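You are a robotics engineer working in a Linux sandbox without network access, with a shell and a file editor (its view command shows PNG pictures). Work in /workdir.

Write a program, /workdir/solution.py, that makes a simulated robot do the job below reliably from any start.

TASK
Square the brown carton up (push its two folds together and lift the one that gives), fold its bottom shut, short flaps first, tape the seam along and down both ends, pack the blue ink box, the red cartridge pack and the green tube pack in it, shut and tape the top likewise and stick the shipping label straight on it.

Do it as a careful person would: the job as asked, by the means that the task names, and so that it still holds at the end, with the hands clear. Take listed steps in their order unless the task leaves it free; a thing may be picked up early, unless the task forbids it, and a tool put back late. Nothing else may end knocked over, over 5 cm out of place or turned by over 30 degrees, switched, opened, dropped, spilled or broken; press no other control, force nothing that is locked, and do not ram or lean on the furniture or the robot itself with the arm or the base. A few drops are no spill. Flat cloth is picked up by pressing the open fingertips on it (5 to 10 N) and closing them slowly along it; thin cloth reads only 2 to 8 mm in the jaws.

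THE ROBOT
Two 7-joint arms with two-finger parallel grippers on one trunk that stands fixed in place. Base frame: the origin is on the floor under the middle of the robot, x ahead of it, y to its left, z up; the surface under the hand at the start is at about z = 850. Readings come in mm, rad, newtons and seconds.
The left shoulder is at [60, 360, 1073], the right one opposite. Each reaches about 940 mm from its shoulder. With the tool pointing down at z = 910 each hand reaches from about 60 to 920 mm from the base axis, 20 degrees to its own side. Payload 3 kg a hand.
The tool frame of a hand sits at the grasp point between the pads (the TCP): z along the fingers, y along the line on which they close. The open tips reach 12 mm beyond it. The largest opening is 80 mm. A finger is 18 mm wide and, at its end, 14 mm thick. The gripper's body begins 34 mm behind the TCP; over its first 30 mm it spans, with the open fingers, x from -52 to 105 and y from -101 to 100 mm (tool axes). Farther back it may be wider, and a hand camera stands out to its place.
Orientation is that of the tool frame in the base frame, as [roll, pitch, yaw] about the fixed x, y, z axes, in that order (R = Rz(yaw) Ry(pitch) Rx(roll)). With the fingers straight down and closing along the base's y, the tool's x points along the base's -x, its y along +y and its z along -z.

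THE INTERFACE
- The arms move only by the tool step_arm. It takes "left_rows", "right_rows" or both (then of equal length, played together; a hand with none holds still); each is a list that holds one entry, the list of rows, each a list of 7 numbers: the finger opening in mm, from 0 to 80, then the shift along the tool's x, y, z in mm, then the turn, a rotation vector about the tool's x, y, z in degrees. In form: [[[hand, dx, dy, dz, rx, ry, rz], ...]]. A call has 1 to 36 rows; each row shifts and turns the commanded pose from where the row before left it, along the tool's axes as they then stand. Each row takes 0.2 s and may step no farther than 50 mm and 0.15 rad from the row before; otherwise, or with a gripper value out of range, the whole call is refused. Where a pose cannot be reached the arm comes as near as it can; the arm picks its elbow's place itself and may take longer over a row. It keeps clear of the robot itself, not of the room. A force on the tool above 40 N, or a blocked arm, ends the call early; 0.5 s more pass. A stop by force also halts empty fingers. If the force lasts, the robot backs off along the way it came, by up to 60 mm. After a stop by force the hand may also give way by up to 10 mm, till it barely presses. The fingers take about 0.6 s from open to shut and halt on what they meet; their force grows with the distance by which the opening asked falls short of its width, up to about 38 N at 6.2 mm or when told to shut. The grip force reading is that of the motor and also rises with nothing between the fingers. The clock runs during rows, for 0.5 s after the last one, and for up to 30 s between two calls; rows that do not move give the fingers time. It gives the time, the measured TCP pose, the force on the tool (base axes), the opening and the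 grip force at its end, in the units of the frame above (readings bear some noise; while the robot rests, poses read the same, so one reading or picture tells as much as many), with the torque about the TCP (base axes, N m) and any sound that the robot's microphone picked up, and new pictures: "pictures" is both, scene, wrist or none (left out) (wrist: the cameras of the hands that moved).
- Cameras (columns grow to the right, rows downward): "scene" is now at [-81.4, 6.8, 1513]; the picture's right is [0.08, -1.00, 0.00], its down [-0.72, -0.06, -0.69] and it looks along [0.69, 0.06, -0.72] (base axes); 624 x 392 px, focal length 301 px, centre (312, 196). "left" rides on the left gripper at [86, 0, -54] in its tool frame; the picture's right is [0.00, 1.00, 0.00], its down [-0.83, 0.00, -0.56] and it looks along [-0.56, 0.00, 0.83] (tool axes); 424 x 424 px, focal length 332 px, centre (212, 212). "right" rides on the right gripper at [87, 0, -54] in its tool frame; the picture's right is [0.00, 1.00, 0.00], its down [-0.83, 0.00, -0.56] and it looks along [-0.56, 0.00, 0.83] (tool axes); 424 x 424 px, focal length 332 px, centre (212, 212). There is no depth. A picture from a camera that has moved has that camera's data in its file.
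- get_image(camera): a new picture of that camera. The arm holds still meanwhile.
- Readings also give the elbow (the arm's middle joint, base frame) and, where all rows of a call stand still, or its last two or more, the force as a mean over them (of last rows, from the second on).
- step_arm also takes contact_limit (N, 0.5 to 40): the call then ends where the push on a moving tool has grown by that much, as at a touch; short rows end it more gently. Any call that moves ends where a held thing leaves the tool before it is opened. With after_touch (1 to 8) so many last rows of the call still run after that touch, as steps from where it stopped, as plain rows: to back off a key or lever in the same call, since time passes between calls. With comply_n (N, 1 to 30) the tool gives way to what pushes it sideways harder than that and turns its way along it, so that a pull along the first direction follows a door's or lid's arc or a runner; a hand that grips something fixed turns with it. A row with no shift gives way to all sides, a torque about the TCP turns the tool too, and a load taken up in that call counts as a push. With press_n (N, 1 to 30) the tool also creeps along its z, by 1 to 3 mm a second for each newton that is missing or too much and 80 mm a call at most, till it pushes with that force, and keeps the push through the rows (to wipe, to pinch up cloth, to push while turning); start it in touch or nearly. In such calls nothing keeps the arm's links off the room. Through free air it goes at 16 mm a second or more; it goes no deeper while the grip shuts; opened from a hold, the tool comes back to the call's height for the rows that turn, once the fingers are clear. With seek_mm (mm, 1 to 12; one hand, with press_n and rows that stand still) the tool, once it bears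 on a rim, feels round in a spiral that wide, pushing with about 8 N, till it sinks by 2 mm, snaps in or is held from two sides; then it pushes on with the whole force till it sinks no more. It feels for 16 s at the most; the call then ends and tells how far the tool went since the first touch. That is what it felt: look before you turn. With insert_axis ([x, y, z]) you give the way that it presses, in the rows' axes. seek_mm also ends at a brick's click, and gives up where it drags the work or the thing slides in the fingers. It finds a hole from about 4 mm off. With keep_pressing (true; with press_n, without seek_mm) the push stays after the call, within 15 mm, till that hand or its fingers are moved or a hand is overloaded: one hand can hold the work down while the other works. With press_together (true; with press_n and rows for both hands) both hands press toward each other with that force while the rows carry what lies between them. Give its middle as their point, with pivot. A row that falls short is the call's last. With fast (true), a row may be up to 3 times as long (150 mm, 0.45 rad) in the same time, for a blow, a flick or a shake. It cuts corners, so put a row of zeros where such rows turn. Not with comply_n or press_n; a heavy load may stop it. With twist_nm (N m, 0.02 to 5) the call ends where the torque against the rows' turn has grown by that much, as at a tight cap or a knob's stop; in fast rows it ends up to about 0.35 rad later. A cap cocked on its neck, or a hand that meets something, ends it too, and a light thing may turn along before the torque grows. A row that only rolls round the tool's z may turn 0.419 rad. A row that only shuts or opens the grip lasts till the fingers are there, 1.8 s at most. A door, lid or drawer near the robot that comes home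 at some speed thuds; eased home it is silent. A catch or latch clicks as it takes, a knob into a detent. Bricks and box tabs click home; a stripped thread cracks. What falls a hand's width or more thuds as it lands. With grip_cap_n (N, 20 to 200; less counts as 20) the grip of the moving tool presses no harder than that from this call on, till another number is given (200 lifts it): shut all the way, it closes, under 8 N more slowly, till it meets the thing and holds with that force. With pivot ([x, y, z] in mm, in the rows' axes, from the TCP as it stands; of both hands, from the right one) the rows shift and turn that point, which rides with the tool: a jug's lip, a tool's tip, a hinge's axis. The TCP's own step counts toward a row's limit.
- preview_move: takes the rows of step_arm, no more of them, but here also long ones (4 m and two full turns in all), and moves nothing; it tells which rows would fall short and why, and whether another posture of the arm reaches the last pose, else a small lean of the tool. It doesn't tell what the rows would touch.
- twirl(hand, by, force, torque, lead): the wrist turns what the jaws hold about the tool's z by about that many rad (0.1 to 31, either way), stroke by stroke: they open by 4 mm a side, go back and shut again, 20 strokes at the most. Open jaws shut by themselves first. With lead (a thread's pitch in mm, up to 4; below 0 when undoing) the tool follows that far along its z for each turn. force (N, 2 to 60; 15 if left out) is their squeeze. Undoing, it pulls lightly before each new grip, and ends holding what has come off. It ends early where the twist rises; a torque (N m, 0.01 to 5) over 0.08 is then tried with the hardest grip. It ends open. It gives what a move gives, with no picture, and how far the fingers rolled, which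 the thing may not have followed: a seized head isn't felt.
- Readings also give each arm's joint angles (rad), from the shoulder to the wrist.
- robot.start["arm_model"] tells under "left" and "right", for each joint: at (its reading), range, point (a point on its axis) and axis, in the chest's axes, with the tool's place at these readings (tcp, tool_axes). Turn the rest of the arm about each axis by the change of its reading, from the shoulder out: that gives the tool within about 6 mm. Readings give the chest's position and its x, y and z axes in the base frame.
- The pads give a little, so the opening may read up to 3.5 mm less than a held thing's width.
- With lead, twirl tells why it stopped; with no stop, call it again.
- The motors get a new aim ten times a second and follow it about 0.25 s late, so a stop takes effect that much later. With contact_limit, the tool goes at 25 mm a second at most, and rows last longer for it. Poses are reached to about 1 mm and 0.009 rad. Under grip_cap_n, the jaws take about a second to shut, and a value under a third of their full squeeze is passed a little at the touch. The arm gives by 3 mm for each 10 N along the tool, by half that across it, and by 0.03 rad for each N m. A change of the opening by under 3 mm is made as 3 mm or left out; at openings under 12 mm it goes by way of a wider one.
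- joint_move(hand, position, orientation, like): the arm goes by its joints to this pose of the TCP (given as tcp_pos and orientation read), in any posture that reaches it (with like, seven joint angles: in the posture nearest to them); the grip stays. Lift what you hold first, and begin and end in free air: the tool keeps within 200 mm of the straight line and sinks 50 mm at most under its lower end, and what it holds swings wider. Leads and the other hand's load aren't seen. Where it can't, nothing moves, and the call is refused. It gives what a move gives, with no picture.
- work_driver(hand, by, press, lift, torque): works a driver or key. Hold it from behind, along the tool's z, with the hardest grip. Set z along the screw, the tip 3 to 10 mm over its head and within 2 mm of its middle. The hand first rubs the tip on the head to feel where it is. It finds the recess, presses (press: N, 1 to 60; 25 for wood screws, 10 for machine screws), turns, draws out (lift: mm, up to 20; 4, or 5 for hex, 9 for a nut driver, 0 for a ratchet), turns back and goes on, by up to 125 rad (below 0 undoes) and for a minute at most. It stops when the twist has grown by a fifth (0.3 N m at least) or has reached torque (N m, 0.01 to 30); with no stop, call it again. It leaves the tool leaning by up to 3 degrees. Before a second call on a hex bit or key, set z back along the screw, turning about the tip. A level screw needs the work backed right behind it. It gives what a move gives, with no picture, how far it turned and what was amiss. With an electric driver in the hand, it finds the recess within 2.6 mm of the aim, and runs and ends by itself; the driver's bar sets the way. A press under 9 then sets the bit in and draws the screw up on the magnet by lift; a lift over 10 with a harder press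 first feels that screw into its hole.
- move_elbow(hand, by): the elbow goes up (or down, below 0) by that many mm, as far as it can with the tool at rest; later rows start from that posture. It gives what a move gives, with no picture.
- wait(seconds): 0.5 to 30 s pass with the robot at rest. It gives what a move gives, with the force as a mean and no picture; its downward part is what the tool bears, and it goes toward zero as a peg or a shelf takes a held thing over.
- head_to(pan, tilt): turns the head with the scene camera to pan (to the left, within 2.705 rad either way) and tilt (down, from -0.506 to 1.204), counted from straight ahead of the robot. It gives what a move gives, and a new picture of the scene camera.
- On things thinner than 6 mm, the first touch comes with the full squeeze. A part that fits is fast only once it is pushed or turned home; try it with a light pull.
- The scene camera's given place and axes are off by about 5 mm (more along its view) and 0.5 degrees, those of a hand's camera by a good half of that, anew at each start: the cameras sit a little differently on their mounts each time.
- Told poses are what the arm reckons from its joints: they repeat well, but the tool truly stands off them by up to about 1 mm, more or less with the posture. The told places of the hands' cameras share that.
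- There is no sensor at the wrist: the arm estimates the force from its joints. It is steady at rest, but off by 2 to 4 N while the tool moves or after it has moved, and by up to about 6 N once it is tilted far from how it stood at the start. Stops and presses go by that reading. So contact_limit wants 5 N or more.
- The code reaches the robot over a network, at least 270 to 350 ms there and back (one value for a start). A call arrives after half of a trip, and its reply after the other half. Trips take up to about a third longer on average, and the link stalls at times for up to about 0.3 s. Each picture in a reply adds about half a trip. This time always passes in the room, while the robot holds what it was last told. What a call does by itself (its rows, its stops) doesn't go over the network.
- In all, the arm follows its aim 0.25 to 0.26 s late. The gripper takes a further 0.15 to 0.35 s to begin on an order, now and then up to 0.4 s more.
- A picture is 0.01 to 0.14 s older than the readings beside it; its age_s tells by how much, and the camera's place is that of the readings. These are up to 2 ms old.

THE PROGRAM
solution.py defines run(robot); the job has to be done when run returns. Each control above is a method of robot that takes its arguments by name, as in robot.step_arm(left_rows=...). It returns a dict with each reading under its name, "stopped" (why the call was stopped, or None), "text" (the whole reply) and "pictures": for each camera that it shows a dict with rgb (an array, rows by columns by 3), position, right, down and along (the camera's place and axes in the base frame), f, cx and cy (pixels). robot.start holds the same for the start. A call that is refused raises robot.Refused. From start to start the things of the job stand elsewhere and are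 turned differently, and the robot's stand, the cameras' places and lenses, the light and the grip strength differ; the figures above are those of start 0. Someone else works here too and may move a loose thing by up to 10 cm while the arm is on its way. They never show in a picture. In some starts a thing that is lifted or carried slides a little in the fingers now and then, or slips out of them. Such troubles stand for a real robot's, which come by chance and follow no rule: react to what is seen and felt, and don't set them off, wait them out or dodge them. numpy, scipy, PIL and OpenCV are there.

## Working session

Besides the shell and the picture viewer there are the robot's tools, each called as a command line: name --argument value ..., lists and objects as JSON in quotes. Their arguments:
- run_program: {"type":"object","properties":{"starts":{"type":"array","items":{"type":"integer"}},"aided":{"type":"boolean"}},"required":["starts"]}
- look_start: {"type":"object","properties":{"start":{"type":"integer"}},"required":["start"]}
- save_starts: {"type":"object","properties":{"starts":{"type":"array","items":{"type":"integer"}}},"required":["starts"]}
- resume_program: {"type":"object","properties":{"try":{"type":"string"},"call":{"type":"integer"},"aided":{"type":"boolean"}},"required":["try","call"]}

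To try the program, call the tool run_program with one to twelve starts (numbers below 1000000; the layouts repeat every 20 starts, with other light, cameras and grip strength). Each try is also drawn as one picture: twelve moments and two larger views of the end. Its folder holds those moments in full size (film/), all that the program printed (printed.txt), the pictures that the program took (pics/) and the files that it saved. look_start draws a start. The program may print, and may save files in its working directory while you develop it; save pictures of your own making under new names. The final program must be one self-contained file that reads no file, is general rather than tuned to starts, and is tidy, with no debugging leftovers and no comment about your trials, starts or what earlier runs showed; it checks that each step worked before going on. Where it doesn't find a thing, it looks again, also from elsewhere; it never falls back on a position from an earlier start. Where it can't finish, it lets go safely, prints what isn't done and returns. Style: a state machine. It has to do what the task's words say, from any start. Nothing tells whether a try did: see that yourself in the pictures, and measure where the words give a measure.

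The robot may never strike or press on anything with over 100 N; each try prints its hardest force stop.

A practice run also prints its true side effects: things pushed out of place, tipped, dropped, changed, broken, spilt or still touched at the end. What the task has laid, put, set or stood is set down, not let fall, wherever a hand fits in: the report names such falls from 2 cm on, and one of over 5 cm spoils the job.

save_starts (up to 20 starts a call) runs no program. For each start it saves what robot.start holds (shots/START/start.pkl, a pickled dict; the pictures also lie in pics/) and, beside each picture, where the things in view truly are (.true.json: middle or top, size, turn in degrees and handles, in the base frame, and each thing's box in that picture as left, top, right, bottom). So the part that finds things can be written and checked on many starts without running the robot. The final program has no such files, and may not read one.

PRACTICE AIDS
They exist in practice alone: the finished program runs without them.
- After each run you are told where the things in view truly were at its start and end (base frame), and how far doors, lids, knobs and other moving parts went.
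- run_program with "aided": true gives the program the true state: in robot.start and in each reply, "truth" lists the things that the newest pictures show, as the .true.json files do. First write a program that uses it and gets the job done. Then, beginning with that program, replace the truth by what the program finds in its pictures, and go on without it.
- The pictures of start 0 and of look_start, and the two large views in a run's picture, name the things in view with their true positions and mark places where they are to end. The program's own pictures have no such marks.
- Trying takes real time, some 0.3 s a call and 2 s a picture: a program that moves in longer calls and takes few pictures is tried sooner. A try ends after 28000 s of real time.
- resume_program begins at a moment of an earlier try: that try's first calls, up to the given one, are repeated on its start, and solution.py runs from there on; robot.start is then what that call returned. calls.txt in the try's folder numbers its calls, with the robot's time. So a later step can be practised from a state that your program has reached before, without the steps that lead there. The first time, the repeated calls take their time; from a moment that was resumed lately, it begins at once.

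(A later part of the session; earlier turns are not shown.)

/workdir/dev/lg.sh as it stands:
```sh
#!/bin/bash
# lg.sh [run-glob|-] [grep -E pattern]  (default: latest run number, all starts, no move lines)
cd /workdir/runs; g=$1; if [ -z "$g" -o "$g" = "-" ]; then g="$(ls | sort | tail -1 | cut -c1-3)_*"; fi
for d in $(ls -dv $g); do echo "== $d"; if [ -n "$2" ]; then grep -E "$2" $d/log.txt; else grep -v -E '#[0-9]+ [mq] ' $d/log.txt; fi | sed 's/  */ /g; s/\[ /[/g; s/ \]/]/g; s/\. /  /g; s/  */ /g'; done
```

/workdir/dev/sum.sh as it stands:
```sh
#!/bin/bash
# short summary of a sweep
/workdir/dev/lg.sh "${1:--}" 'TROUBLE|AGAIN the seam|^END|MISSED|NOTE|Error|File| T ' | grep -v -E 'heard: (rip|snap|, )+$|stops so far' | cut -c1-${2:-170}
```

run_program --starts '[40,44,55,53,41,56]' --aided true

```text
start 40: the program ran to its end; ended at 662 s after 265 calls; force stops 0; side effects: ord carton back bottom is still touched; ord carton front bottom is still touched; ord gun is still touched; picture: runs/079_start40/film.png
truly, at the start (base frame, mm): brown carton middle [608.0, 75.0, 852.0], turned -49.0 degrees; blue ink box middle [320.0, 234.0, 872.0], turned 150.0 degrees; brown carton inside top [573.0, 44.0, 928.0], turned -49.0 degrees; red cartridge pack middle [424.0, 131.0, 867.0], turned 59.0 degrees; green tube pack middle [477.0, 273.0, 863.0], turned -42.0 degrees; shipping label middle [925.0, -390.0, 925.0], turned -16.0 degrees; brown carton back bottom flap middle [639.0, -98.0, 861.0], turned to 0.0 degrees (shut 90.0, open 0.0); brown carton back wall middle [708.0, -37.0, 861.0], turned to 178.0 degrees (shut 90.0, open 0.0); brown carton front bottom flap middle [540.0, 15.0, 852.0], turned to 0.0 degrees (shut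 90.0, open 0.0); brown carton left bottom flap middle [520.0, 44.0, 858.0], turned to 0.0 degrees (shut 90.0, open 0.0); brown carton left top flap middle [651.0, 159.0, 858.0], turned to 0.0 degrees (shut 90.0, open 0.0); red tape gun middle [837.0, -170.0, 879.0], turned 54.0 degrees; brown carton left wall middle [585.0, 102.0, 858.0], turned to 2.0 degrees (shut 90.0, open 0.0); brown carton back top flap middle [776.0, 23.0, 861.0], turned to 0.0 degrees (shut 90.0, open 0.0); brown carton front top flap middle [677.0, 136.0, 852.0], turned to 0.0 degrees (shut 90.0, open 0.0)
truly, at the end (base frame, mm): brown carton middle [571.0, 83.0, 979.0], turned 172.0 degrees; blue ink box middle [320.0, 234.0, 872.0], turned 150.0 degrees; red cartridge pack middle [412.0, 143.0, 867.0], turned 70.0 degrees; green tube pack middle [474.0, 287.0, 863.0], turned -38.0 degrees; shipping label middle [926.0, -390.0, 925.0], turned -16.0 degrees; brown carton right bottom flap middle [487.0, 17.0, 1029.0], turned to 89.0 degrees (shut 90.0, open 0.0); red tape gun middle [539.0, -337.0, 1257.0], turned -70.0 degrees; brown carton right wall middle [449.0, 22.0, 979.0], turned to 89.4 degrees (shut 90.0, open 0.0); brown carton back bottom flap middle [554.0, -32.0, 1040.0], turned to 78.2 degrees (shut 90.0, open 0.0); brown carton front bottom flap middle [566.0, 46.0, 1039.0], turned to 79.5 degrees (shut 90.0, open 0.0); brown carton back wall middle [549.0, -69.0, 979.0], turned to 90.6 degrees (shut 90.0, open 0.0); brown carton left bottom flap middle [633.0, -2.0, 1029.0], turned to 89.1 degrees (shut 90.0, open 0.0); brown carton right top flap middle [449.0, 22.0, 891.0], turned to -0.0 degrees (shut 90.0, open 0.0); brown carton front top flap middle [571.0, 83.0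, 888.0], turned to 0.4 degrees (shut 90.0, open 0.0); brown carton left wall middle [670.0, -8.0, 979.0], turned to 89.4 degrees (shut 90.0, open 0.0); brown carton left top flap middle [671.0, -8.0, 892.0], turned to -0.0 degrees (shut 90.0, open 0.0)
truly, parts that move: brown carton back bottom flap turns from 90 (shut) to 0 (open) degrees: 0 at the start, 0 to 90.3 on the way, 78.2 at the end; brown carton back wall turns from 90 (shut) to 0 (open) degrees: 178 at the start, 53.1 to 178 on the way, 90.6 at the end; brown carton front bottom flap turns from 90 (shut) to 0 (open) degrees: 0 at the start, 0 to 90.3 on the way, 79.5 at the end; brown carton left bottom flap turns from 90 (shut) to 0 (open) degrees: 0 at the start, 0 to 90 on the way, 89.1 at the end; brown carton left top flap turns from 90 (shut) to 0 (open) degrees: 0 at the start, 0 to 0 on the way, -0 at the end; brown carton left wall turns from 90 (shut) to 0 (open) degrees: 2 at the start, 2 to 126.9 on the way, 89.4 at the end; brown carton back top flap turns from 90 (shut) to 0 (open) degrees: 0 at the start, -0.2 to 1.8 on the way, 1.6 at the end; brown carton front top flap turns from 90 (shut) to 0 (open) degrees: 0 at the start, -0.6 to 0.8 on the way, 0.4 at the end
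Could not yet shut and tape its bottom: dropped.
Could not yet shut and tape its bottom: the seam is not taped.
Could not yet shut and tape its bottom: the tape gun has slid in the fingers.
Could not yet shut and tape its bottom: the seam is not taped.
Could not yet shut and tape its bottom: the tape gun has slid in the fingers.
Could not yet shut and tape its bottom: stopped in row 19 (right hand): the arm was blocked (forearm on something outside); the commanded pose is now the measured one.
Could not yet shut and tape its bottom: stopped in row 8 (right hand): the arm was blocked; the commanded pose is now the measured one.
Could not take the hands clear: stopped in row 8 (right hand): the arm was blocked; the commanded pose is now the measured one.
Not done: shut and tape its bottom, pack the blue ink box, pack the red cartridge pack, pack the green tube pack, shut and tape its top, stick the label on.

start 44: the program ran to its end; ended at 1057 s after 434 calls; force stops 0; side effects: none; picture: runs/079_start44/film.png
truly, at the start (base frame, mm): brown carton middle [562.0, 28.0, 852.0], turned -38.0 degrees; blue ink box middle [341.0, 117.0, 872.0], turned -22.0 degrees; brown carton inside top [533.0, -9.0, 928.0], turned -38.0 degrees; red cartridge pack middle [451.0, 256.0, 867.0], turned -59.0 degrees; green tube pack middle [631.0, 236.0, 863.0], turned 105.0 degrees; shipping label middle [956.0, -352.0, 925.0], turned -58.0 degrees; brown carton back bottom flap middle [623.0, -137.0, 861.0], turned to 0.0 degrees (shut 90.0, open 0.0); brown carton front bottom flap middle [505.0, -44.0, 852.0], turned to 0.0 degrees (shut 90.0, open 0.0); brown carton left bottom flap middle [480.0, -19.0, 858.0], turned to 0.0 degrees (shut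 90.0, open 0.0); brown carton back wall middle [680.0, -65.0, 861.0], turned to 178.0 degrees (shut 90.0, open 0.0); brown carton left top flap middle [589.0, 118.0, 858.0], turned to 0.0 degrees (shut 90.0, open 0.0); brown carton left wall middle [534.0, 50.0, 858.0], turned to 2.0 degrees (shut 90.0, open 0.0); brown carton front top flap middle [619.0, 100.0, 852.0], turned to 0.0 degrees (shut 90.0, open 0.0); brown carton back top flap middle [736.0, 7.0, 861.0], turned to 0.0 degrees (shut 90.0, open 0.0); carton leaflet middle [940.0, 198.0, 983.0], turned -45.0 degrees
truly, at the end (base frame, mm): brown carton middle [588.0, 67.0, 905.0], turned -9.0 degrees; blue ink box middle [651.0, -21.0, 879.0], turned -99.0 degrees; green tube pack middle [576.0, -11.0, 900.0], turned 81.0 degrees; shipping label middle [973.0, -360.0, 925.0], turned -52.0 degrees
truly, parts that move: brown carton back bottom flap turns from 90 (shut) to 0 (open) degrees: 0 at the start, 0 to 90.3 on the way, 90 at the end; brown carton front bottom flap turns from 90 (shut) to 0 (open) degrees: 0 at the start, 0 to 90.3 on the way, 90 at the end; brown carton left bottom flap turns from 90 (shut) to 0 (open) degrees: 0 at the start, 0 to 90 on the way, 89.7 at the end; brown carton back wall turns from 90 (shut) to 0 (open) degrees: 178 at the start, 53.1 to 178 on the way, 91 at the end; brown carton left top flap turns from 90 (shut) to 0 (open) degrees: 0 at the start, -3.3 to 102.3 on the way, 87.7 at the end; brown carton left wall turns from 90 (shut) to 0 (open) degrees: 2 at the start, 2 to 126.9 on the way, 89 at the end; brown carton front top flap turns from 90 (shut) to 0 (open) degrees: 0 at the start, -71.1 to 90.3 on the way, 51.8 at the end; brown carton back top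 flap turns from 90 (shut) to 0 (open) degrees: 0 at the start, -71.1 to 90.3 on the way, 51.9 at the end
Could not yet pack the blue ink box: stopped in row 5 (left hand): the held thing left the tool; the commanded pose is now the measured one.
Could not yet pack the green tube pack: stopped in row 9 (left hand): the force on the tool changed by as much as was asked; the commanded pose now lies on the row's line, as far along as the tool got.
Could not yet shut and tape its top: dropped.
Could not yet shut and tape its top: stopped in row 4 (right hand): the force on the tool changed by as much as was asked; the commanded pose now lies on the row's line, as far along as the tool got.
Could not yet shut and tape its top: stopped in row 4 (right hand): the force on the tool changed by as much as was asked; the commanded pose now lies on the row's line, as far along as the tool got.
Could not yet shut and tape its top: stopped in row 3 (right hand): the force on the tool changed by as much as was asked; the commanded pose now lies on the row's line, as far along as the tool got.
Could not yet shut and tape its top: stopped in row 4 (right hand): the force on the tool changed by as much as was asked; the commanded pose now lies on the row's line, as far along as the tool got.
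Could not yet shut and tape its top: stopped in row 4 (right hand): the force on the tool changed by as much as was asked; the commanded pose now lies on the row's line, as far along as the tool got.
Could not yet shut and tape its top: the seam is not taped.
Not done: shut and tape its top, stick the label on, put the tape gun back.

start 55: the program ran to its end; ended at 525 s after 205 calls; force stops 0; side effects: none; picture: runs/079_start55/film.png
truly, at the start (base frame, mm): blue ink box middle [419.0, 240.0, 872.0], turned -113.0 degrees; brown carton inside top [374.0, -101.0, 928.0], turned -50.0 degrees; red cartridge pack middle [651.0, 135.0, 867.0], turned 63.0 degrees; green tube pack middle [621.0, 267.0, 863.0], turned 6.0 degrees; shipping label middle [494.0, -608.0, 925.0], turned -109.0 degrees; red tape gun middle [536.0, -375.0, 879.0], turned 21.0 degrees; brown carton right bottom flap middle [461.0, -268.0, 854.0], turned to -0.0 degrees (shut 90.0, open 0.0); brown carton right wall middle [529.0, -212.0, 854.0], turned to 2.0 degrees (shut 90.0, open 0.0); brown carton back bottom flap middle [436.0, -244.0, 861.0], turned to 0.0 degrees (shut 90.0, open 0.0); brown carton back wall middle [506.0, -185.0, 861.0], turned to 178.0 degrees (shut 90.0, open 0.0); label feeder middle [518.0, -617.0, 887.0], turned -109.0 degrees; brown carton right top flap middle [596.0, -156.0, 854.0], turned to -0.0 degrees (shut 90.0, open 0.0); brown carton back top flap middle [576.0, -127.0, 861.0], turned to 0.0 degrees (shut 90.0, open 0.0); carton leaflet middle [816.0, -165.0, 983.0], turned -91.0 degrees; brown carton left top flap middle [454.0, 13.0, 858.0], turned to 0.0 degrees (shut 90.0, open 0.0); brown carton front top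 flap middle [480.0, -12.0, 852.0], turned to 0.0 degrees (shut 90.0, open 0.0)
truly, at the end (base frame, mm): brown carton middle [475.0, 149.0, 979.0], turned 178.0 degrees; blue ink box middle [419.0, 240.0, 872.0], turned -113.0 degrees; brown carton inside top [472.0, 72.0, 1026.0], turned 178.0 degrees; red cartridge pack middle [651.0, 135.0, 867.0], turned 63.0 degrees; green tube pack middle [621.0, 267.0, 863.0], turned 6.0 degrees; shipping label middle [494.0, -608.0, 925.0], turned -109.0 degrees; red tape gun middle [582.0, -316.0, 902.0], turned 174.0 degrees; brown carton front bottom flap middle [474.0, 119.0, 1056.0], turned to 51.4 degrees (shut 90.0, open 0.0); label feeder middle [518.0, -617.0, 887.0], turned -109.0 degrees; brown carton right bottom flap middle [398.0, 75.0, 1030.0], turned to 87.1 degrees (shut 90.0, open 0.0); brown carton left bottom flap middle [546.0, 69.0, 1030.0], turned to 87.0 degrees (shut 90.0, open 0.0); brown carton right wall middle [360.0, 77.0, 979.0], turned to 89.9 degrees (shut 90.0, open 0.0); brown carton front top flap middle [475.0, 148.0, 888.0], turned to 1.0 degrees (shut 90.0, open 0.0); brown carton back bottom flap middle [470.0, 25.0, 1056.0], turned to 51.4 degrees (shut 90.0, open 0.0)
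truly, parts that move: brown carton right bottom flap turns from 90 (shut) to 0 (open) degrees: -0 at the start, -0 to 100.7 on the way, 87.1 at the end; brown carton right wall turns from 90 (shut) to 0 (open) degrees: 2 at the start, 2 to 126.5 on the way, 89.9 at the end; brown carton back bottom flap turns from 90 (shut) to 0 (open) degrees: 0 at the start, 0 to 90.3 on the way, 51.4 at the end; brown carton back wall turns from 90 (shut) to 0 (open) degrees: 178 at the start, 53.5 to 178 on the way, 90.1 at the end; brown carton right top flap turns from 90 (shut) to 0 (open) degrees: -0 at the start, -0 to -0 on the way, -0 at the end; brown carton back top flap turns from 90 (shut) to 0 (open) degrees: 0 at the start, -0.1 to 0.7 on the way, 0.1 at the end; brown carton left top flap turns from 90 (shut) to 0 (open) degrees: 0 at the start, 0 to 0 on the way, 0 at the end; brown carton front top flap turns from 90 (shut) to 0 (open) degrees: 0 at the start, 0 to 1 on the way, 1 at the end
Could not yet shut and tape its bottom: dropped.
Could not yet shut and tape its bottom: stopped in row 4 (right hand): the force on the tool changed by as much as was asked; the commanded pose now lies on the row's line, as far along as the tool got.
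Could not yet shut and tape its bottom: the tape gun did not lie ready.
Could not yet shut and tape its bottom: the tape gun did not lie ready.
Could not yet shut and tape its bottom: the tape gun did not lie ready.
Could not yet shut and tape its bottom: the tape gun did not lie ready.
Could not yet shut and tape its bottom: the seam is not taped.
Not done: shut and tape its bottom, pack the blue ink box, pack the red cartridge pack, pack the green tube pack, shut and tape its top, stick the label on, put the tape gun back.

start 53: the program ran to its end; ended at 864 s after 353 calls; force stops 0; side effects: ord gun is still touched; picture: runs/079_start53/film.png
truly, at the start (base frame, mm): brown carton middle [650.0, 25.0, 852.0], turned -90.0 degrees; blue ink box middle [526.0, 370.0, 872.0], turned 14.0 degrees; brown carton inside top [603.0, 25.0, 928.0], turned -90.0 degrees; red cartridge pack middle [803.0, 310.0, 867.0], turned 101.0 degrees; green tube pack middle [790.0, 178.0, 863.0], turned 12.0 degrees; shipping label middle [675.0, -490.0, 925.0], turned -90.0 degrees; brown carton right bottom flap middle [563.0, -160.0, 854.0], turned to -0.0 degrees (shut 90.0, open 0.0); red tape gun middle [669.0, -351.0, 879.0], turned 10.0 degrees; brown carton right wall middle [650.0, -160.0, 854.0], turned to 2.0 degrees (shut 90.0, open 0.0); brown carton back bottom flap middle [559.0, -125.0, 861.0], turned to 0.0 degrees (shut 90.0, open 0.0); brown carton back wall middle [650.0, -125.0, 861.0], turned to 178.0 degrees (shut 90.0, open 0.0); brown carton back top flap middle [741.0, -125.0, 861.0], turned to 0.0 degrees (shut 90.0, open 0.0); label feeder middle [701.0, -490.0, 887.0], turned -90.0 degrees; brown carton left wall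 middle [650.0, 60.0, 858.0], turned to 2.0 degrees (shut 90.0, open 0.0); brown carton left bottom flap middle [563.0, 60.0, 858.0], turned to 0.0 degrees (shut 90.0, open 0.0); brown carton front bottom flap middle [559.0, 25.0, 852.0], turned to 0.0 degrees (shut 90.0, open 0.0)
truly, at the end (base frame, mm): brown carton middle [579.0, 87.0, 905.0], turned -8.0 degrees; blue ink box middle [644.0, 4.0, 879.0], turned -95.0 degrees; green tube pack middle [570.0, 8.0, 900.0], turned 83.0 degrees; shipping label middle [675.0, -490.0, 925.0], turned -90.0 degrees; red tape gun middle [553.0, -294.0, 969.0], turned 178.0 degrees; brown carton back top flap middle [566.0, -36.0, 981.0], turned to 52.2 degrees (shut 90.0, open 0.0); label feeder middle [701.0, -490.0, 887.0], turned -90.0 degrees; brown carton back wall middle [562.0, -66.0, 905.0], turned to 91.5 degrees (shut 90.0, open 0.0); brown carton right top flap middle [643.0, -1.0, 955.0], turned to 88.2 degrees (shut 90.0, open 0.0); brown carton right wall middle [681.0, -5.0, 905.0], turned to 88.5 degrees (shut 90.0, open 0.0); brown carton back bottom flap middle [567.0, -28.0, 852.0], turned to 90.0 degrees (shut 90.0, open 0.0); brown carton front top flap middle [575.0, 57.0, 982.0], turned to 52.0 degrees (shut 90.0, open 0.0); brown carton left top flap middle [498.0, 21.0, 955.0], turned to 88.2 degrees (shut 90.0, open 0.0); brown carton left wall middle [460.0, 25.0, 905.0], turned to 88.5 degrees (shut 90.0, open 0.0)
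truly, parts that move: brown carton right bottom flap turns from 90 (shut) to 0 (open) degrees: -0 at the start, -0 to 100.1 on the way, 89.7 at the end; brown carton right wall turns from 90 (shut) to 0 (open) degrees: 2 at the start, 2 to 126.7 on the way, 88.5 at the end; brown carton back bottom flap turns from 90 (shut) to 0 (open) degrees: 0 at the start, 0 to 90.3 on the way, 90 at the end; brown carton back wall turns from 90 (shut) to 0 (open) degrees: 178 at the start, 53.3 to 178 on the way, 91.5 at the end; brown carton back top flap turns from 90 (shut) to 0 (open) degrees: 0 at the start, -71 to 90.3 on the way, 52.2 at the end; brown carton left wall turns from 90 (shut) to 0 (open) degrees: 2 at the start, 2 to 126.7 on the way, 88.5 at the end; brown carton left bottom flap turns from 90 (shut) to 0 (open) degrees: 0 at the start, 0 to 90 on the way, 89.7 at the end; brown carton front bottom flap turns from 90 (shut) to 0 (open) degrees: 0 at the start, 0 to 90.2 on the way, 90 at the end
Could not yet shut and tape its top: dropped.
Could not yet shut and tape its top: the tape gun did not lie ready.
Could not yet shut and tape its top: a pose is out of reach.
Could not yet shut and tape its top: a pose is out of reach.
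Could not yet shut and tape its top: a pose is out of reach.
Could not yet shut and tape its top: a pose is out of reach.
Could not yet shut and tape its top: a pose is out of reach.
Could not take the hands clear: a pose is out of reach.
Not done: shut and tape its top, stick the label on.

start 41: the program ran to its end; ended at 975 s after 380 calls; force stops 0; side effects: none; picture: runs/079_start41/film.png
truly, at the start (base frame, mm): brown carton middle [550.0, 25.0, 852.0], turned -90.0 degrees; blue ink box middle [444.0, 206.0, 872.0], turned -87.0 degrees; brown carton inside top [503.0, 25.0, 928.0], turned -90.0 degrees; red cartridge pack middle [683.0, 176.0, 867.0], turned 10.0 degrees; green tube pack middle [662.0, 341.0, 863.0], turned 179.0 degrees; shipping label middle [575.0, -490.0, 925.0], turned -90.0 degrees; brown carton back top flap middle [641.0, -125.0, 861.0], turned to 0.0 degrees (shut 90.0, open 0.0); brown carton back wall middle [550.0, -125.0, 861.0], turned to 178.0 degrees (shut 90.0, open 0.0); brown carton left top flap middle [637.0, 60.0, 858.0], turned to 0.0 degrees (shut 90.0, open 0.0); brown carton left wall middle [550.0, 60.0, 858.0], turned to 2.0 degrees (shut 90.0, open 0.0); brown carton left bottom flap middle [463.0, 60.0, 858.0], turned to 0.0 degrees (shut 90.0, open 0.0); brown carton back bottom flap middle [459.0, -125.0, 861.0], turned to 0.0 degrees (shut 90.0, open 0.0); brown carton front top flap middle [641.0, 25.0, 852.0], turned to 0.0 degrees (shut 90.0, open 0.0); red tape gun middle [569.0, -351.0, 879.0], turned 10.0 degrees; brown carton front bottom flap middle [459.0, 25.0, 852.0], turned to 0.0 degrees (shut 90.0, open 0.0); carton leaflet middle [919.0, -20.0, 983.0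], turned -90.0 degrees
truly, at the end (base frame, mm): brown carton middle [579.0, 86.0, 905.0], turned -7.0 degrees; shipping label middle [561.0, -15.0, 960.0], turned -97.0 degrees; label feeder middle [601.0, -490.0, 887.0], turned -90.0 degrees; red tape gun middle [569.0, -350.0, 879.0], turned 11.0 degrees
truly, parts that move: brown carton back top flap turns from 90 (shut) to 0 (open) degrees: 0 at the start, -70.4 to 90.3 on the way, 89.8 at the end; brown carton back wall turns from 90 (shut) to 0 (open) degrees: 178 at the start, 53.3 to 178 on the way, 90.4 at the end; brown carton left top flap turns from 90 (shut) to 0 (open) degrees: 0 at the start, -3.7 to 102.2 on the way, 89.7 at the end; brown carton left wall turns from 90 (shut) to 0 (open) degrees: 2 at the start, 2 to 126.7 on the way, 89.6 at the end; brown carton left bottom flap turns from 90 (shut) to 0 (open) degrees: 0 at the start, 0 to 89.9 on the way, 89.7 at the end; brown carton back bottom flap turns from 90 (shut) to 0 (open) degrees: 0 at the start, 0 to 90.3 on the way, 90 at the end; brown carton front top flap turns from 90 (shut) to 0 (open) degrees: 0 at the start, -70.4 to 90.3 on the way, 89.9 at the end; brown carton front bottom flap turns from 90 (shut) to 0 (open) degrees: 0 at the start, 0 to 90.3 on the way, 90 at the end
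The job is done.

start 56: the program ran to its end; ended at 970 s after 431 calls; force stops 0; side effects: ord label is still touched; picture: runs/079_start56/film.png
truly, at the start (base frame, mm): blue ink box middle [495.0, 309.0, 872.0], turned -2.0 degrees; brown carton inside top [306.0, 47.0, 928.0], turned -75.0 degrees; red cartridge pack middle [590.0, 172.0, 867.0], turned 165.0 degrees; green tube pack middle [642.0, 327.0, 863.0], turned 53.0 degrees; shipping label middle [420.0, -525.0, 925.0], turned -112.0 degrees; carton leaflet middle [779.0, -44.0, 983.0], turned -95.0 degrees; red tape gun middle [465.0, -322.0, 879.0], turned 4.0 degrees; brown carton back top flap middle [479.0, -60.0, 861.0], turned to 0.0 degrees (shut 90.0, open 0.0); brown carton left top flap middle [426.0, 117.0, 858.0], turned to 0.0 degrees (shut 90.0, open 0.0); brown carton front top flap middle [440.0, 84.0, 852.0], turned to 0.0 degrees (shut 90.0, open 0.0); brown carton back wall middle [391.0, -84.0, 861.0], turned to 178.0 degrees (shut 90.0, open 0.0); brown carton left wall middle [342.0, 94.0, 858.0], turned to 2.0 degrees (shut 90.0, open 0.0)
truly, at the end (base frame, mm): brown carton middle [468.0, 187.0, 905.0], turned 0.0 degrees; shipping label middle [577.0, -463.0, 1283.0], turned -87.0 degrees; brown carton front top flap middle [468.0, 149.0, 958.0], turned to 90.3 degrees (shut 90.0, open 0.0); brown carton left top flap middle [396.0, 111.0, 954.0], turned to 89.9 degrees (shut 90.0, open 0.0); label feeder middle [444.0, -534.0, 887.0], turned -112.0 degrees; brown carton right top flap middle [543.0, 110.0, 954.0], turned to 89.9 degrees (shut 90.0, open 0.0); red tape gun middle [473.0, -321.0, 879.0], turned 5.0 degrees; brown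 carton back top flap middle [471.0, 72.0, 958.0], turned to 90.0 degrees (shut 90.0, open 0.0); brown carton left wall middle [358.0, 110.0, 905.0], turned to 89.2 degrees (shut 90.0, open 0.0)
truly, parts that move: brown carton back top flap turns from 90 (shut) to 0 (open) degrees: 0 at the start, -70.9 to 90.3 on the way, 90 at the end; brown carton left top flap turns from 90 (shut) to 0 (open) degrees: 0 at the start, -3.3 to 101.9 on the way, 89.9 at the end; brown carton front top flap turns from 90 (shut) to 0 (open) degrees: 0 at the start, -70.2 to 90.3 on the way, 90.3 at the end; brown carton back wall turns from 90 (shut) to 0 (open) degrees: 178 at the start, 53.2 to 178 on the way, 90.8 at the end; brown carton left wall turns from 90 (shut) to 0 (open) degrees: 2 at the start, 2 to 126.8 on the way, 89.2 at the end; brown carton left bottom flap turns from 90 (shut) to 0 (open) degrees: 0 at the start, 0 to 90 on the way, 89.7 at the end; brown carton front bottom flap turns from 90 (shut) to 0 (open) degrees: 0 at the start, 0 to 90.3 on the way, 90 at the end; brown carton back bottom flap turns from 90 (shut) to 0 (open) degrees: 0 at the start, 0 to 90.3 on the way, 90 at the end
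Could not yet shut and tape its bottom: stopped in row 4 (right hand): the held thing left the tool; the commanded pose is now the measured one.
Could not yet shut and tape its bottom: the seam is not taped.
Could not yet stick the label on: joint_move was refused: it found no way there; nothing moved.
Could not yet stick the label on: joint_move was refused: it found no way there; nothing moved.
Could not yet stick the label on: joint_move was refused: it found no way there; nothing moved.
Could not yet stick the label on: joint_move was refused: it found no way there; nothing moved.
Could not yet stick the label on: joint_move was refused: it found no way there; nothing moved.
Could not yet stick the label on: joint_move was refused: it found no way there; nothing moved.
Could not yet stick the label on: joint_move was refused: it found no way there; nothing moved.
Could not take the hands clear: joint_move was refused: it found no way there; nothing moved.
Not done: stick the label on.
```

```bash
cd /workdir; dev/sum.sh - 150 | grep -v -E 'NOTE (gun|slid|opened|cut)|changed by as much|thud'
```

```text
== 079_start40
NOTE layout 0 (0, 'take_gun', 2, 0.6)
NOTE dropped 2 0.6 0.0 85
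TROUBLE take_gun dropped
 NOTE tumbled 105 [738.6 -296.7 881.] [1 0.3 -0.1] [0.1 -0 1.] [[735.0, -301.0, 879.0]]
AGAIN the seam is not taped
TROUBLE take_gun the tape gun has slid in the fingers
AGAIN the seam is not taped
TROUBLE take_gun the tape gun has slid in the fingers
 #256 T the right forearm leant on something, up to 20 N
 #256 T stopped in row 19 (right hand): the arm was blocked (forearm on something outside); the commanded pose is now the measured one
TROUBLE return_gun stopped in row 19 (right hand): the arm was blocked (forearm on something outside); the commanded pose is now the measured one
TROUBLE recover stopped in row 19 (right hand): the arm was blocked (forearm on something outside); the commanded pose is now the measured one
 #259 T the right forearm leant on something, up to 5 N
 #260 T the right forearm leant on something, up to 5 N
 #261 T the right forearm leant on something, up to 25 N
 #261 T stopped in row 8 (right hand): the arm was blocked; the commanded pose is now the measured one
TROUBLE return_gun stopped in row 8 (right hand): the arm was blocked; the commanded pose is now the measured one
TROUBLE recover stopped in row 8 (right hand): the arm was blocked; the commanded pose is now the measured one
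 #264 T the right forearm leant on something, up to 5 N
 #265 T the right forearm leant on something, up to 67 N
 #265 T hardest press of base, trunk or arm so far: 67 N
 #265 T stopped in row 8 (right hand): the arm was blocked; the commanded pose is now the measured one
END #265 t661
== 079_start41
NOTE layout 1 None
 NOTE heard [118 -44.][118 -14.][98 10.5][-114 -17.][-114 -37.] 13 0
 NOTE heard [118 -44.][118 -14.][98 12.][-120 -17.][-120 -44.] 13 0
END #380 t975
== 079_start44
NOTE layout 4 (1, 'take_gun', 3, 0.5)
 NOTE heard [118 -44.][118 -14.][98 10.5][-120 -17.][-120 -44.] 13 0
 #171 T stopped in row 5 (left hand): the held thing left the tool; the commanded pose is now the measured one
TROUBLE take_pack stopped in row 5 (left hand): the held thing left the tool; the commanded pose is now the measured one
NOTE dropped 3 0.5 0.0 303
TROUBLE take_gun dropped
 NOTE tumbled 325 [811.3 -4 875.6] [0.1 -1 0.] [0 0 1.] [[804.0, -2.0, 879.0]]
 NOTE grip [0 -1 0.] [807.8 36.7 880.9] [-0 0.3 -1.] 24 3272 2527
 NOTE touch [843.7 -128.8 915.] [0.3 0.3 -0.9] 22 [0, 0, 0, 0, 0]
 NOTE tumbled 347 [810.2 -4.4 876.3] [0.1 -1 0.] [0 0 1.] [[804.0, -2.0, 879.0]]
 NOTE grip [0 -1 0.] [805.5 36.7 880.9] [-0 0.3 -1.] 25 3130 2667
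 NOTE touch [844.4 -128.1 915.] [0.3 0.3 -0.9] 22 [0, 0, 0, 0, 0]
 NOTE tumbled 369 [806.8 -6.4 877.2] [0.1 -1 0.] [0 0 1.] [[804.0, -2.0, 879.0]]
 NOTE grip [0 -1 0.] [801.1 34.7 880.9] [-0 0.3 -1.] 27 2772 2972
 NOTE touch [845 -128.8 915.] [0.3 0.3 -0.9] 22 [0, 0, 0, 0, 0]
 NOTE tumbled 391 [807.4 -5.3 879.] [0.1 -1 -0.] [0 -0 1.] [[804.0, -2.0, 879.0]]
 NOTE grip [0 -1 0.] [801.7 36.4 880.9] [-0 0.3 -1.] 27 2917 2912
 NOTE touch [846 -127 915.] [0.3 0.3 -0.9] 22 [0, 0, 0, 0, 0]
 NOTE tumbled 413 [811.2 -4.1 876.4] [0.1 -1 0.] [0 0 1.] [[803.0, -2.0, 879.0]]
 NOTE grip [0 -1 0.] [807.8 37.1 880.9] [-0 0.3 -1.] 25 3355 2504
 NOTE touch [845.6 -128 915.] [0.3 0.3 -0.9] 22 [0, 0, 0, 0, 0]
AGAIN the seam is not taped
END #434 t1056
== 079_start53
NOTE layout 13 (1, 'take_gun', 3, 0.95)
 NOTE heard [118 -44.][118 -14.][98 16.5][-120 -17.][-120 -44.] 12 0
 #205 T the left forearm leant on something, up to 8 N
 #206 T the left forearm leant on something, up to 5 N
NOTE dropped 3 0.95 0.0 276
TROUBLE take_gun dropped
 NOTE tumbled 297 [921.5 -28.7 920.2] [-0.9 -0.3 -0.2] [-0.1 -0.3 0.9] [[924.0, -30.0, 923.0]]
 NOTE grip [0 -1 0.] [960.7 -19 930.] [0.3 0.4 -0.9] -53 12260 6230
 NOTE touch [809.5 -82.9 942.1] [0.3 0.1 -0.9] -51 [0, 0, 0, 0, 0]
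 NOTE tumbled 321 [728.8 -236.5 880.8] [-0.9 -0.4 -0.] [-0 -0.1 1.] [[727.0, -235.0, 879.0]]
 NOTE grip [0 -1 0.] [766.6 -216 881.] [-0 0 -1.] -31 0 0
 #328 T right hand out of reach, approached as far as the arm can: row 13 (row 13: the arm is stretched; short by 9.0 mm and 0.0 rad)
TROUBLE fetch_gun a pose is out of reach
 #333 T right hand out of reach, approached as far as the arm can: row 13 (row 13: the arm is stretched; short by 8.0 mm and 0.0 rad)
TROUBLE recover a pose is out of reach
 #338 T right hand out of reach, approached as far as the arm can: row 13 (row 13: the arm is stretched; short by 7.0 mm and 0.0 rad)
TROUBLE recover a pose is out of reach
 #343 T right hand out of reach, approached as far as the arm can: row 13 (row 13: the arm is stretched; short by 8.0 mm and 0.0 rad)
TROUBLE recover a pose is out of reach
 #348 T right hand out of reach, approached as far as the arm can: row 13 (row 13: the arm is stretched; short by 8.0 mm and 0.0 rad)
TROUBLE recover a pose is out of reach
 #353 T right hand out of reach, approached as far as the arm can: row 13 (row 13: the arm is stretched; short by 6.0 mm and 0.0 rad)
END #353 t864
== 079_start55
NOTE layout 15 (0, 'take_gun', 3, 0.65)
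NOTE dropped 3 0.65 0.0 82
TROUBLE take_gun dropped
 NOTE tumbled 102 [655.9 -99 883.1] [-0.9 0.1 0.3] [-0.1 -1 -0.2] [[659.0, -103.0, 882.0]]
 NOTE grip [0 -0 -1.] [695.7 -102.2 871.9] [-0 0.2 -1.] -71 0 1655
 NOTE touch [529.3 -84.7 969.2] [0 0 -1.] -15 [0, 0, 0, 0, 0]
 NOTE tumbled 122 [655.4 -99 883.2] [-0.9 0.1 0.3] [-0.1 -1 -0.2] [[659.0, -103.0, 882.0]]
 NOTE grip [0 -0 -1.] [695.1 -102.2 871.6] [-0 0.2 -1.] -70 1 1651
 NOTE touch [528.9 -84.7 970.6] [0 0 -1.] -15 [0, 0, 0, 0, 0]
 NOTE tumbled 143 [658.5 -315.4 885.2] [-0.9 0 0.3] [-0.1 -1 -0.2] [[665.0, -318.0, 885.0]]
 NOTE grip [0 -0 -1.] [698.4 -316.8 873.7] [-0 0.3 -1.] -49 1 1932
 NOTE touch [531.6 -306 972.9] [0 0 -1.] -52 [0, 0, 0, 0, 0]
 NOTE tumbled 164 [662.1 -320.3 888.8] [-1 0.1 0.3] [-0.1 -1 -0.2] [[668.0, -323.0, 888.0]]
 NOTE grip [0 -0 -1.] [702.1 -323.9 878.2] [-0 0.2 -1.] -52 1 1060
 NOTE touch [535.5 -304.2 973.4] [0 0 -1.] -52 [0, 0, 0, 0, 0]
 NOTE tumbled 185 [663.3 -321.6 886.1] [-0.9 0.1 0.3] [-0.2 -0.9 -0.3] [[671.0, -324.0, 882.0]]
 NOTE grip [0 -0 -1.] [702.5 -326.9 873.7] [-0 0.3 -1.] -54 2 2027
 NOTE touch [538.6 -298.5 977.3] [0 0 -1.] -52 [0, 0, 0, 0, 0]
AGAIN the seam is not taped
END #205 t525
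== 079_start56
NOTE layout 16 None
 #66 T stopped in row 4 (right hand): the held thing left the tool; the commanded pose is now the measured one
TROUBLE take_gun stopped in row 4 (right hand): the held thing left the tool; the commanded pose is now the measured one
 NOTE tumbled 86 [413.8 -345.9 889.5] [1 0.1 -0.1] [0.1 -0 1.] [[410.0, -348.0, 879.0]]
AGAIN the seam is not taped
 NOTE heard [118 -44.][118 -14.][98 15.][-120 -17.][-120 -41.2] 13 0
 NOTE heard [118 -44.][118 -14.][98 9.][-120 -17.][-120 -44.] 13 0
TROUBLE stick_label joint_move was refused: it found no way there; nothing moved
TROUBLE recover joint_move was refused: it found no way there; nothing moved
TROUBLE recover joint_move was refused: it found no way there; nothing moved
TROUBLE recover joint_move was refused: it found no way there; nothing moved
TROUBLE recover joint_move was refused: it found no way there; nothing moved
TROUBLE recover joint_move was refused: it found no way there; nothing moved
TROUBLE recover joint_move was refused: it found no way there; nothing moved
END #407 t969
```

```bash
cd /workdir; sed -n '/^PEEL_LABEL/,$p' runs/079_start56/log.txt | grep -E 'label grip|^[A-Z]| q r| m r' | grep -v -E 'AGAIN|RECOVER' | cut -c1-110 | sed 's/  */ /g; s/ F\[.*//' | awk '/ m r/{printf "%s", $0; next} {print}' | sed -n '3,30p'
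```

```text
 label grip (15, 1) [0.14, -0.89, -0.57, 2.87, 2.53, -0.22, -1.22] [0.88, -0.24, 0.06, 2.32, -0.91, 0.51, -3.
 #384 m r[ 418.1 -539.5 1130.6] #384 q r[-0.37, -0.5, -0.08, 2.41, -0.04, 1.22, 0.04]
 #385 m r[ 351.3 -495.7 1028.8] #385 q r[0.16, -0.9, -0.55, 2.89, 2.45, -0.23, -1.11]
 #386 m r[ 352.3 -497.4 932.9] #386 q r[-0.04, -0.56, -0.5, 3.01, 2.42, 0.23, -1.12]
 #387 m r[ 382.5 -508.4 944. ] #387 q r[0.0, -0.48, -0.49, 2.92, 2.41, 0.23, -1.05]
 #388 m r[ 382. -508.5 944.4] #388 q r[0.0, -0.48, -0.49, 2.92, 2.4, 0.23, -1.04]
 #389 m r[ 408. -519.4 1009.7] #389 q r[0.19, -0.61, -0.56, 2.8, 2.28, -0.02, -0.88]
 #390 m r[ 407.4 -518.6 1069.1] #390 q r[0.38, -0.8, -0.63, 2.71, 2.22, -0.3, -0.83]
STICK_LABEL #391 t943
 #392 m r[ 407. -518.7 1150. ] #392 q r[0.53, -0.9, -0.63, 2.52, 2.32, -0.58, -0.92]
 #393 m r[ 529.1 -457.9 1283.8] #393 q r[0.61, -0.74, -0.45, 2.47, 1.51, -0.29, -1.49]
TROUBLE stick_label joint_move was refused: it found no way there; nothing moved
TROUBLE recover joint_move was refused: it found no way there; nothing moved
TROUBLE recover joint_move was refused: it found no way there; nothing moved
TROUBLE recover joint_move was refused: it found no way there; nothing moved
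TROUBLE recover joint_move was refused: it found no way there; nothing moved
TROUBLE recover joint_move was refused: it found no way there; nothing moved
TROUBLE recover joint_move was refused: it found no way there; nothing moved
GIVE_UP #406 t966
END #407 t969
```

```bash
cd /workdir && awk '/^TAKE_GUN/{n++} n==2&&/^INSPECT/{exit} n==2' runs/079_start40/log.txt | grep -v -E 'AGAIN|RECOVER| S ' | sed 's/  */ /g' | cut -c1-110 | awk '/ m r/{printf "%s", $0; next} {print}' | head -30; echo; grep -E '#25[0-6] ' runs/079_start40/log.txt | sed 's/  */ /g' | cut -c1-110 | awk '/ m r/{printf "%s", $0; next} {print}'
```

```text
TAKE_GUN #158 t423
 #159 m r[ 548.8 -211.1 1149.7] F[ 0.2 -0.2 0.1] g80.0 #159 q r[0.24, -0.21, -0.03, 2.13, 0.26, 1.14, -1.33]
 #160 m r[ 419.6 -430.3 1199.7] F[ 1.7 0.8 -1.4] g80.0 #160 q r[-0.21, -0.61, 0.01, 2.33, 0.0, 1.43, -0.2]
 #161 m r[ 812.9 -228.4 989.1] F[-1.2 0.3 1.5] g80.0 #161 q r[0.07, 0.82, 0.17, 1.06, -0.13, 1.28, -0.73]
 #162 sight tape gun [ 796.1 -253.4 54.9] err [ 0.1 1.6 -0.1] fit [80] 0.0 
 place_for_gun [ 760. -252.6 54.9] 0.0s
 #163 m r[ 790.7 -261.9 929.7] F[ 0.4 0.7 -1.3] g50.0 #163 q r[0.01, 0.74, 0.17, 1.34, -0.13, 1.07, -0.76]
 #164 m r[ 789.9 -261.8 893.9] F[ 0.6 -0.8 1.1] g50.0 #164 q r[0.02, 0.79, 0.16, 1.36, -0.14, 1.01, -0.75]
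 #165 m r[ 790.2 -261.9 894.1] F[ 0.9 -0.4 0.5] g22.0 #165 q r[0.02, 0.79, 0.16, 1.36, -0.14, 1.01, -0.75]
 #166 m r[ 754.2 -261.1 893.9] F[ 2.4 0.9 -0.7] g22.0 #166 q r[0.0, 0.67, 0.17, 1.56, -0.14, 0.92, -0.74]
 #167 m r[ 754. -261. 894.2] F[1.3 1.1 0.8] g50.0 #167 q r[0.0, 0.67, 0.17, 1.57, -0.14, 0.92, -0.74]
 #168 m r[ 776.8 -227.8 989.5] F[ 0.5 -0.3 -0.3] g80.0 #168 q r[0.05, 0.66, 0.19, 1.33, -0.13, 1.17, -0.71]
 #169 sight tape gun [ 759.2 -252. 55.1] err [0.2 1. 0.1] fit [80] 0.0 
 #170 m r[ 792.6 -205.3 918.6] F[ 0.6 -0.5 0.2] g50.0 #170 q r[0.09, 0.81, 0.18, 1.26, -0.15, 1.09, -0.68]
 #171 m r[ 791.4 -205.3 882. ] F[ 1.2 0.1 -0.7] g50.0 #171 q r[0.09, 0.85, 0.17, 1.28, -0.15, 1.02, -0.68]
 #172 m r[ 791.7 -205.4 882.4] F[ 1.6 0.2 -0.6] g22.0 #172 q r[0.09, 0.85, 0.17, 1.28, -0.15, 1.02, -0.67]
 #173 m r[ 791.6 -205.2 982.6] F[ 0.7 -0.4 -3.7] g22.0 #173 q r[0.09, 0.74, 0.18, 1.2, -0.13, 1.21, -0.69]
 #174 m r[ 765.7 -269.7 982.6] F[ 0. -0.5 -4.2] g22.0 #174 q r[0.13, 0.59, 0.0, 1.46, -0.0, 1.1, 0.25]
 NOTE gun 35.1 [58.1 4.5 -0.5] [0. 0. 2.8]
 #177 m r[ 807.5 -186.5 1256.4] F[-0.9 1.9 -3.6] g22.0 #177 q r[-0.32, 0.63, 0.45, 1.22, 1.35, 1.35, 1.35]
 NOTE gun 35.0 [ 52.6 22.6 -19.4] [ 10.4 0. -59.1]
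 NOTE slid -1 0.56
TROUBLE take_gun the tape gun has slid in the fingers
 #182 m r[ 821.3 -186.1 1366.2] F[-0.1 1.9 -4.4] g22.0 #182 q r[-0.22, 0.76, 0.43, 0.78, 1.26, 1.38, 1.65]
RETURN_GUN #182 t471
 #183 m r[ 765.4 -271.9 984.3] F[-4.3 -2.4 -1. ] g30.5 #183 q r[0.11, 0.96, -0.02, 0.77, 0.09, 1.76, 0.24]
 NOTE gun 34.8 [57. 5.9 1.5] [-8.7 0. 66.7]
 #186 m r[ 792.9 -204.7 903.4] F[ 0.1 0.9 -3.2] g23.5 #186 q r[0.13, 0.78, 0.1, 1.34, -0.03, 0.96, -0.75]
 #187 m r[ 793.3 -204.4 886.9] F[-1.3 -2. 18.4] g23.0 #187 q r[0.13, 0.81, 0.1, 1.34, -0.03, 0.94, -0.74]
 #188 m r[ 792.8 -204.3 887.3] F[0.7 1.1 1.2] g50.0 #188 q r[0.13, 0.81, 0.1, 1.34, -0.03, 0.94, -0.74]

RECOVER #250 t629
 #252 m r[ 823.1 -186.4 1365.6] F[ 1.2 0.6 -3.8] g22.0 #252 q r[-0.22, 0.76, 0.43, 0.78, 1.27, 1.37, 1.65]
RETURN_GUN #252 t635
 #253 m r[ 764.4 -271.3 983.6] F[-2.1 -1.8 -2.6] g30.0 #253 q r[0.11, 0.88, -0.0, 0.9, 0.07, 1.66, 0.24]
 #256 T the right forearm leant on something, up to 20 N
 #256 T stops so far: 1
 #256 T stopped in row 19 (right hand): the arm was blocked (forearm on something outside); the commanded pose
 #256 m r[ 684.6 -313. 981. ] F[ 0.5 0.3 -4.8] g25.5 #256 q r[0.34, 0.98, -0.04, 0.95, -0.72, 2.11, -0.73]
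```

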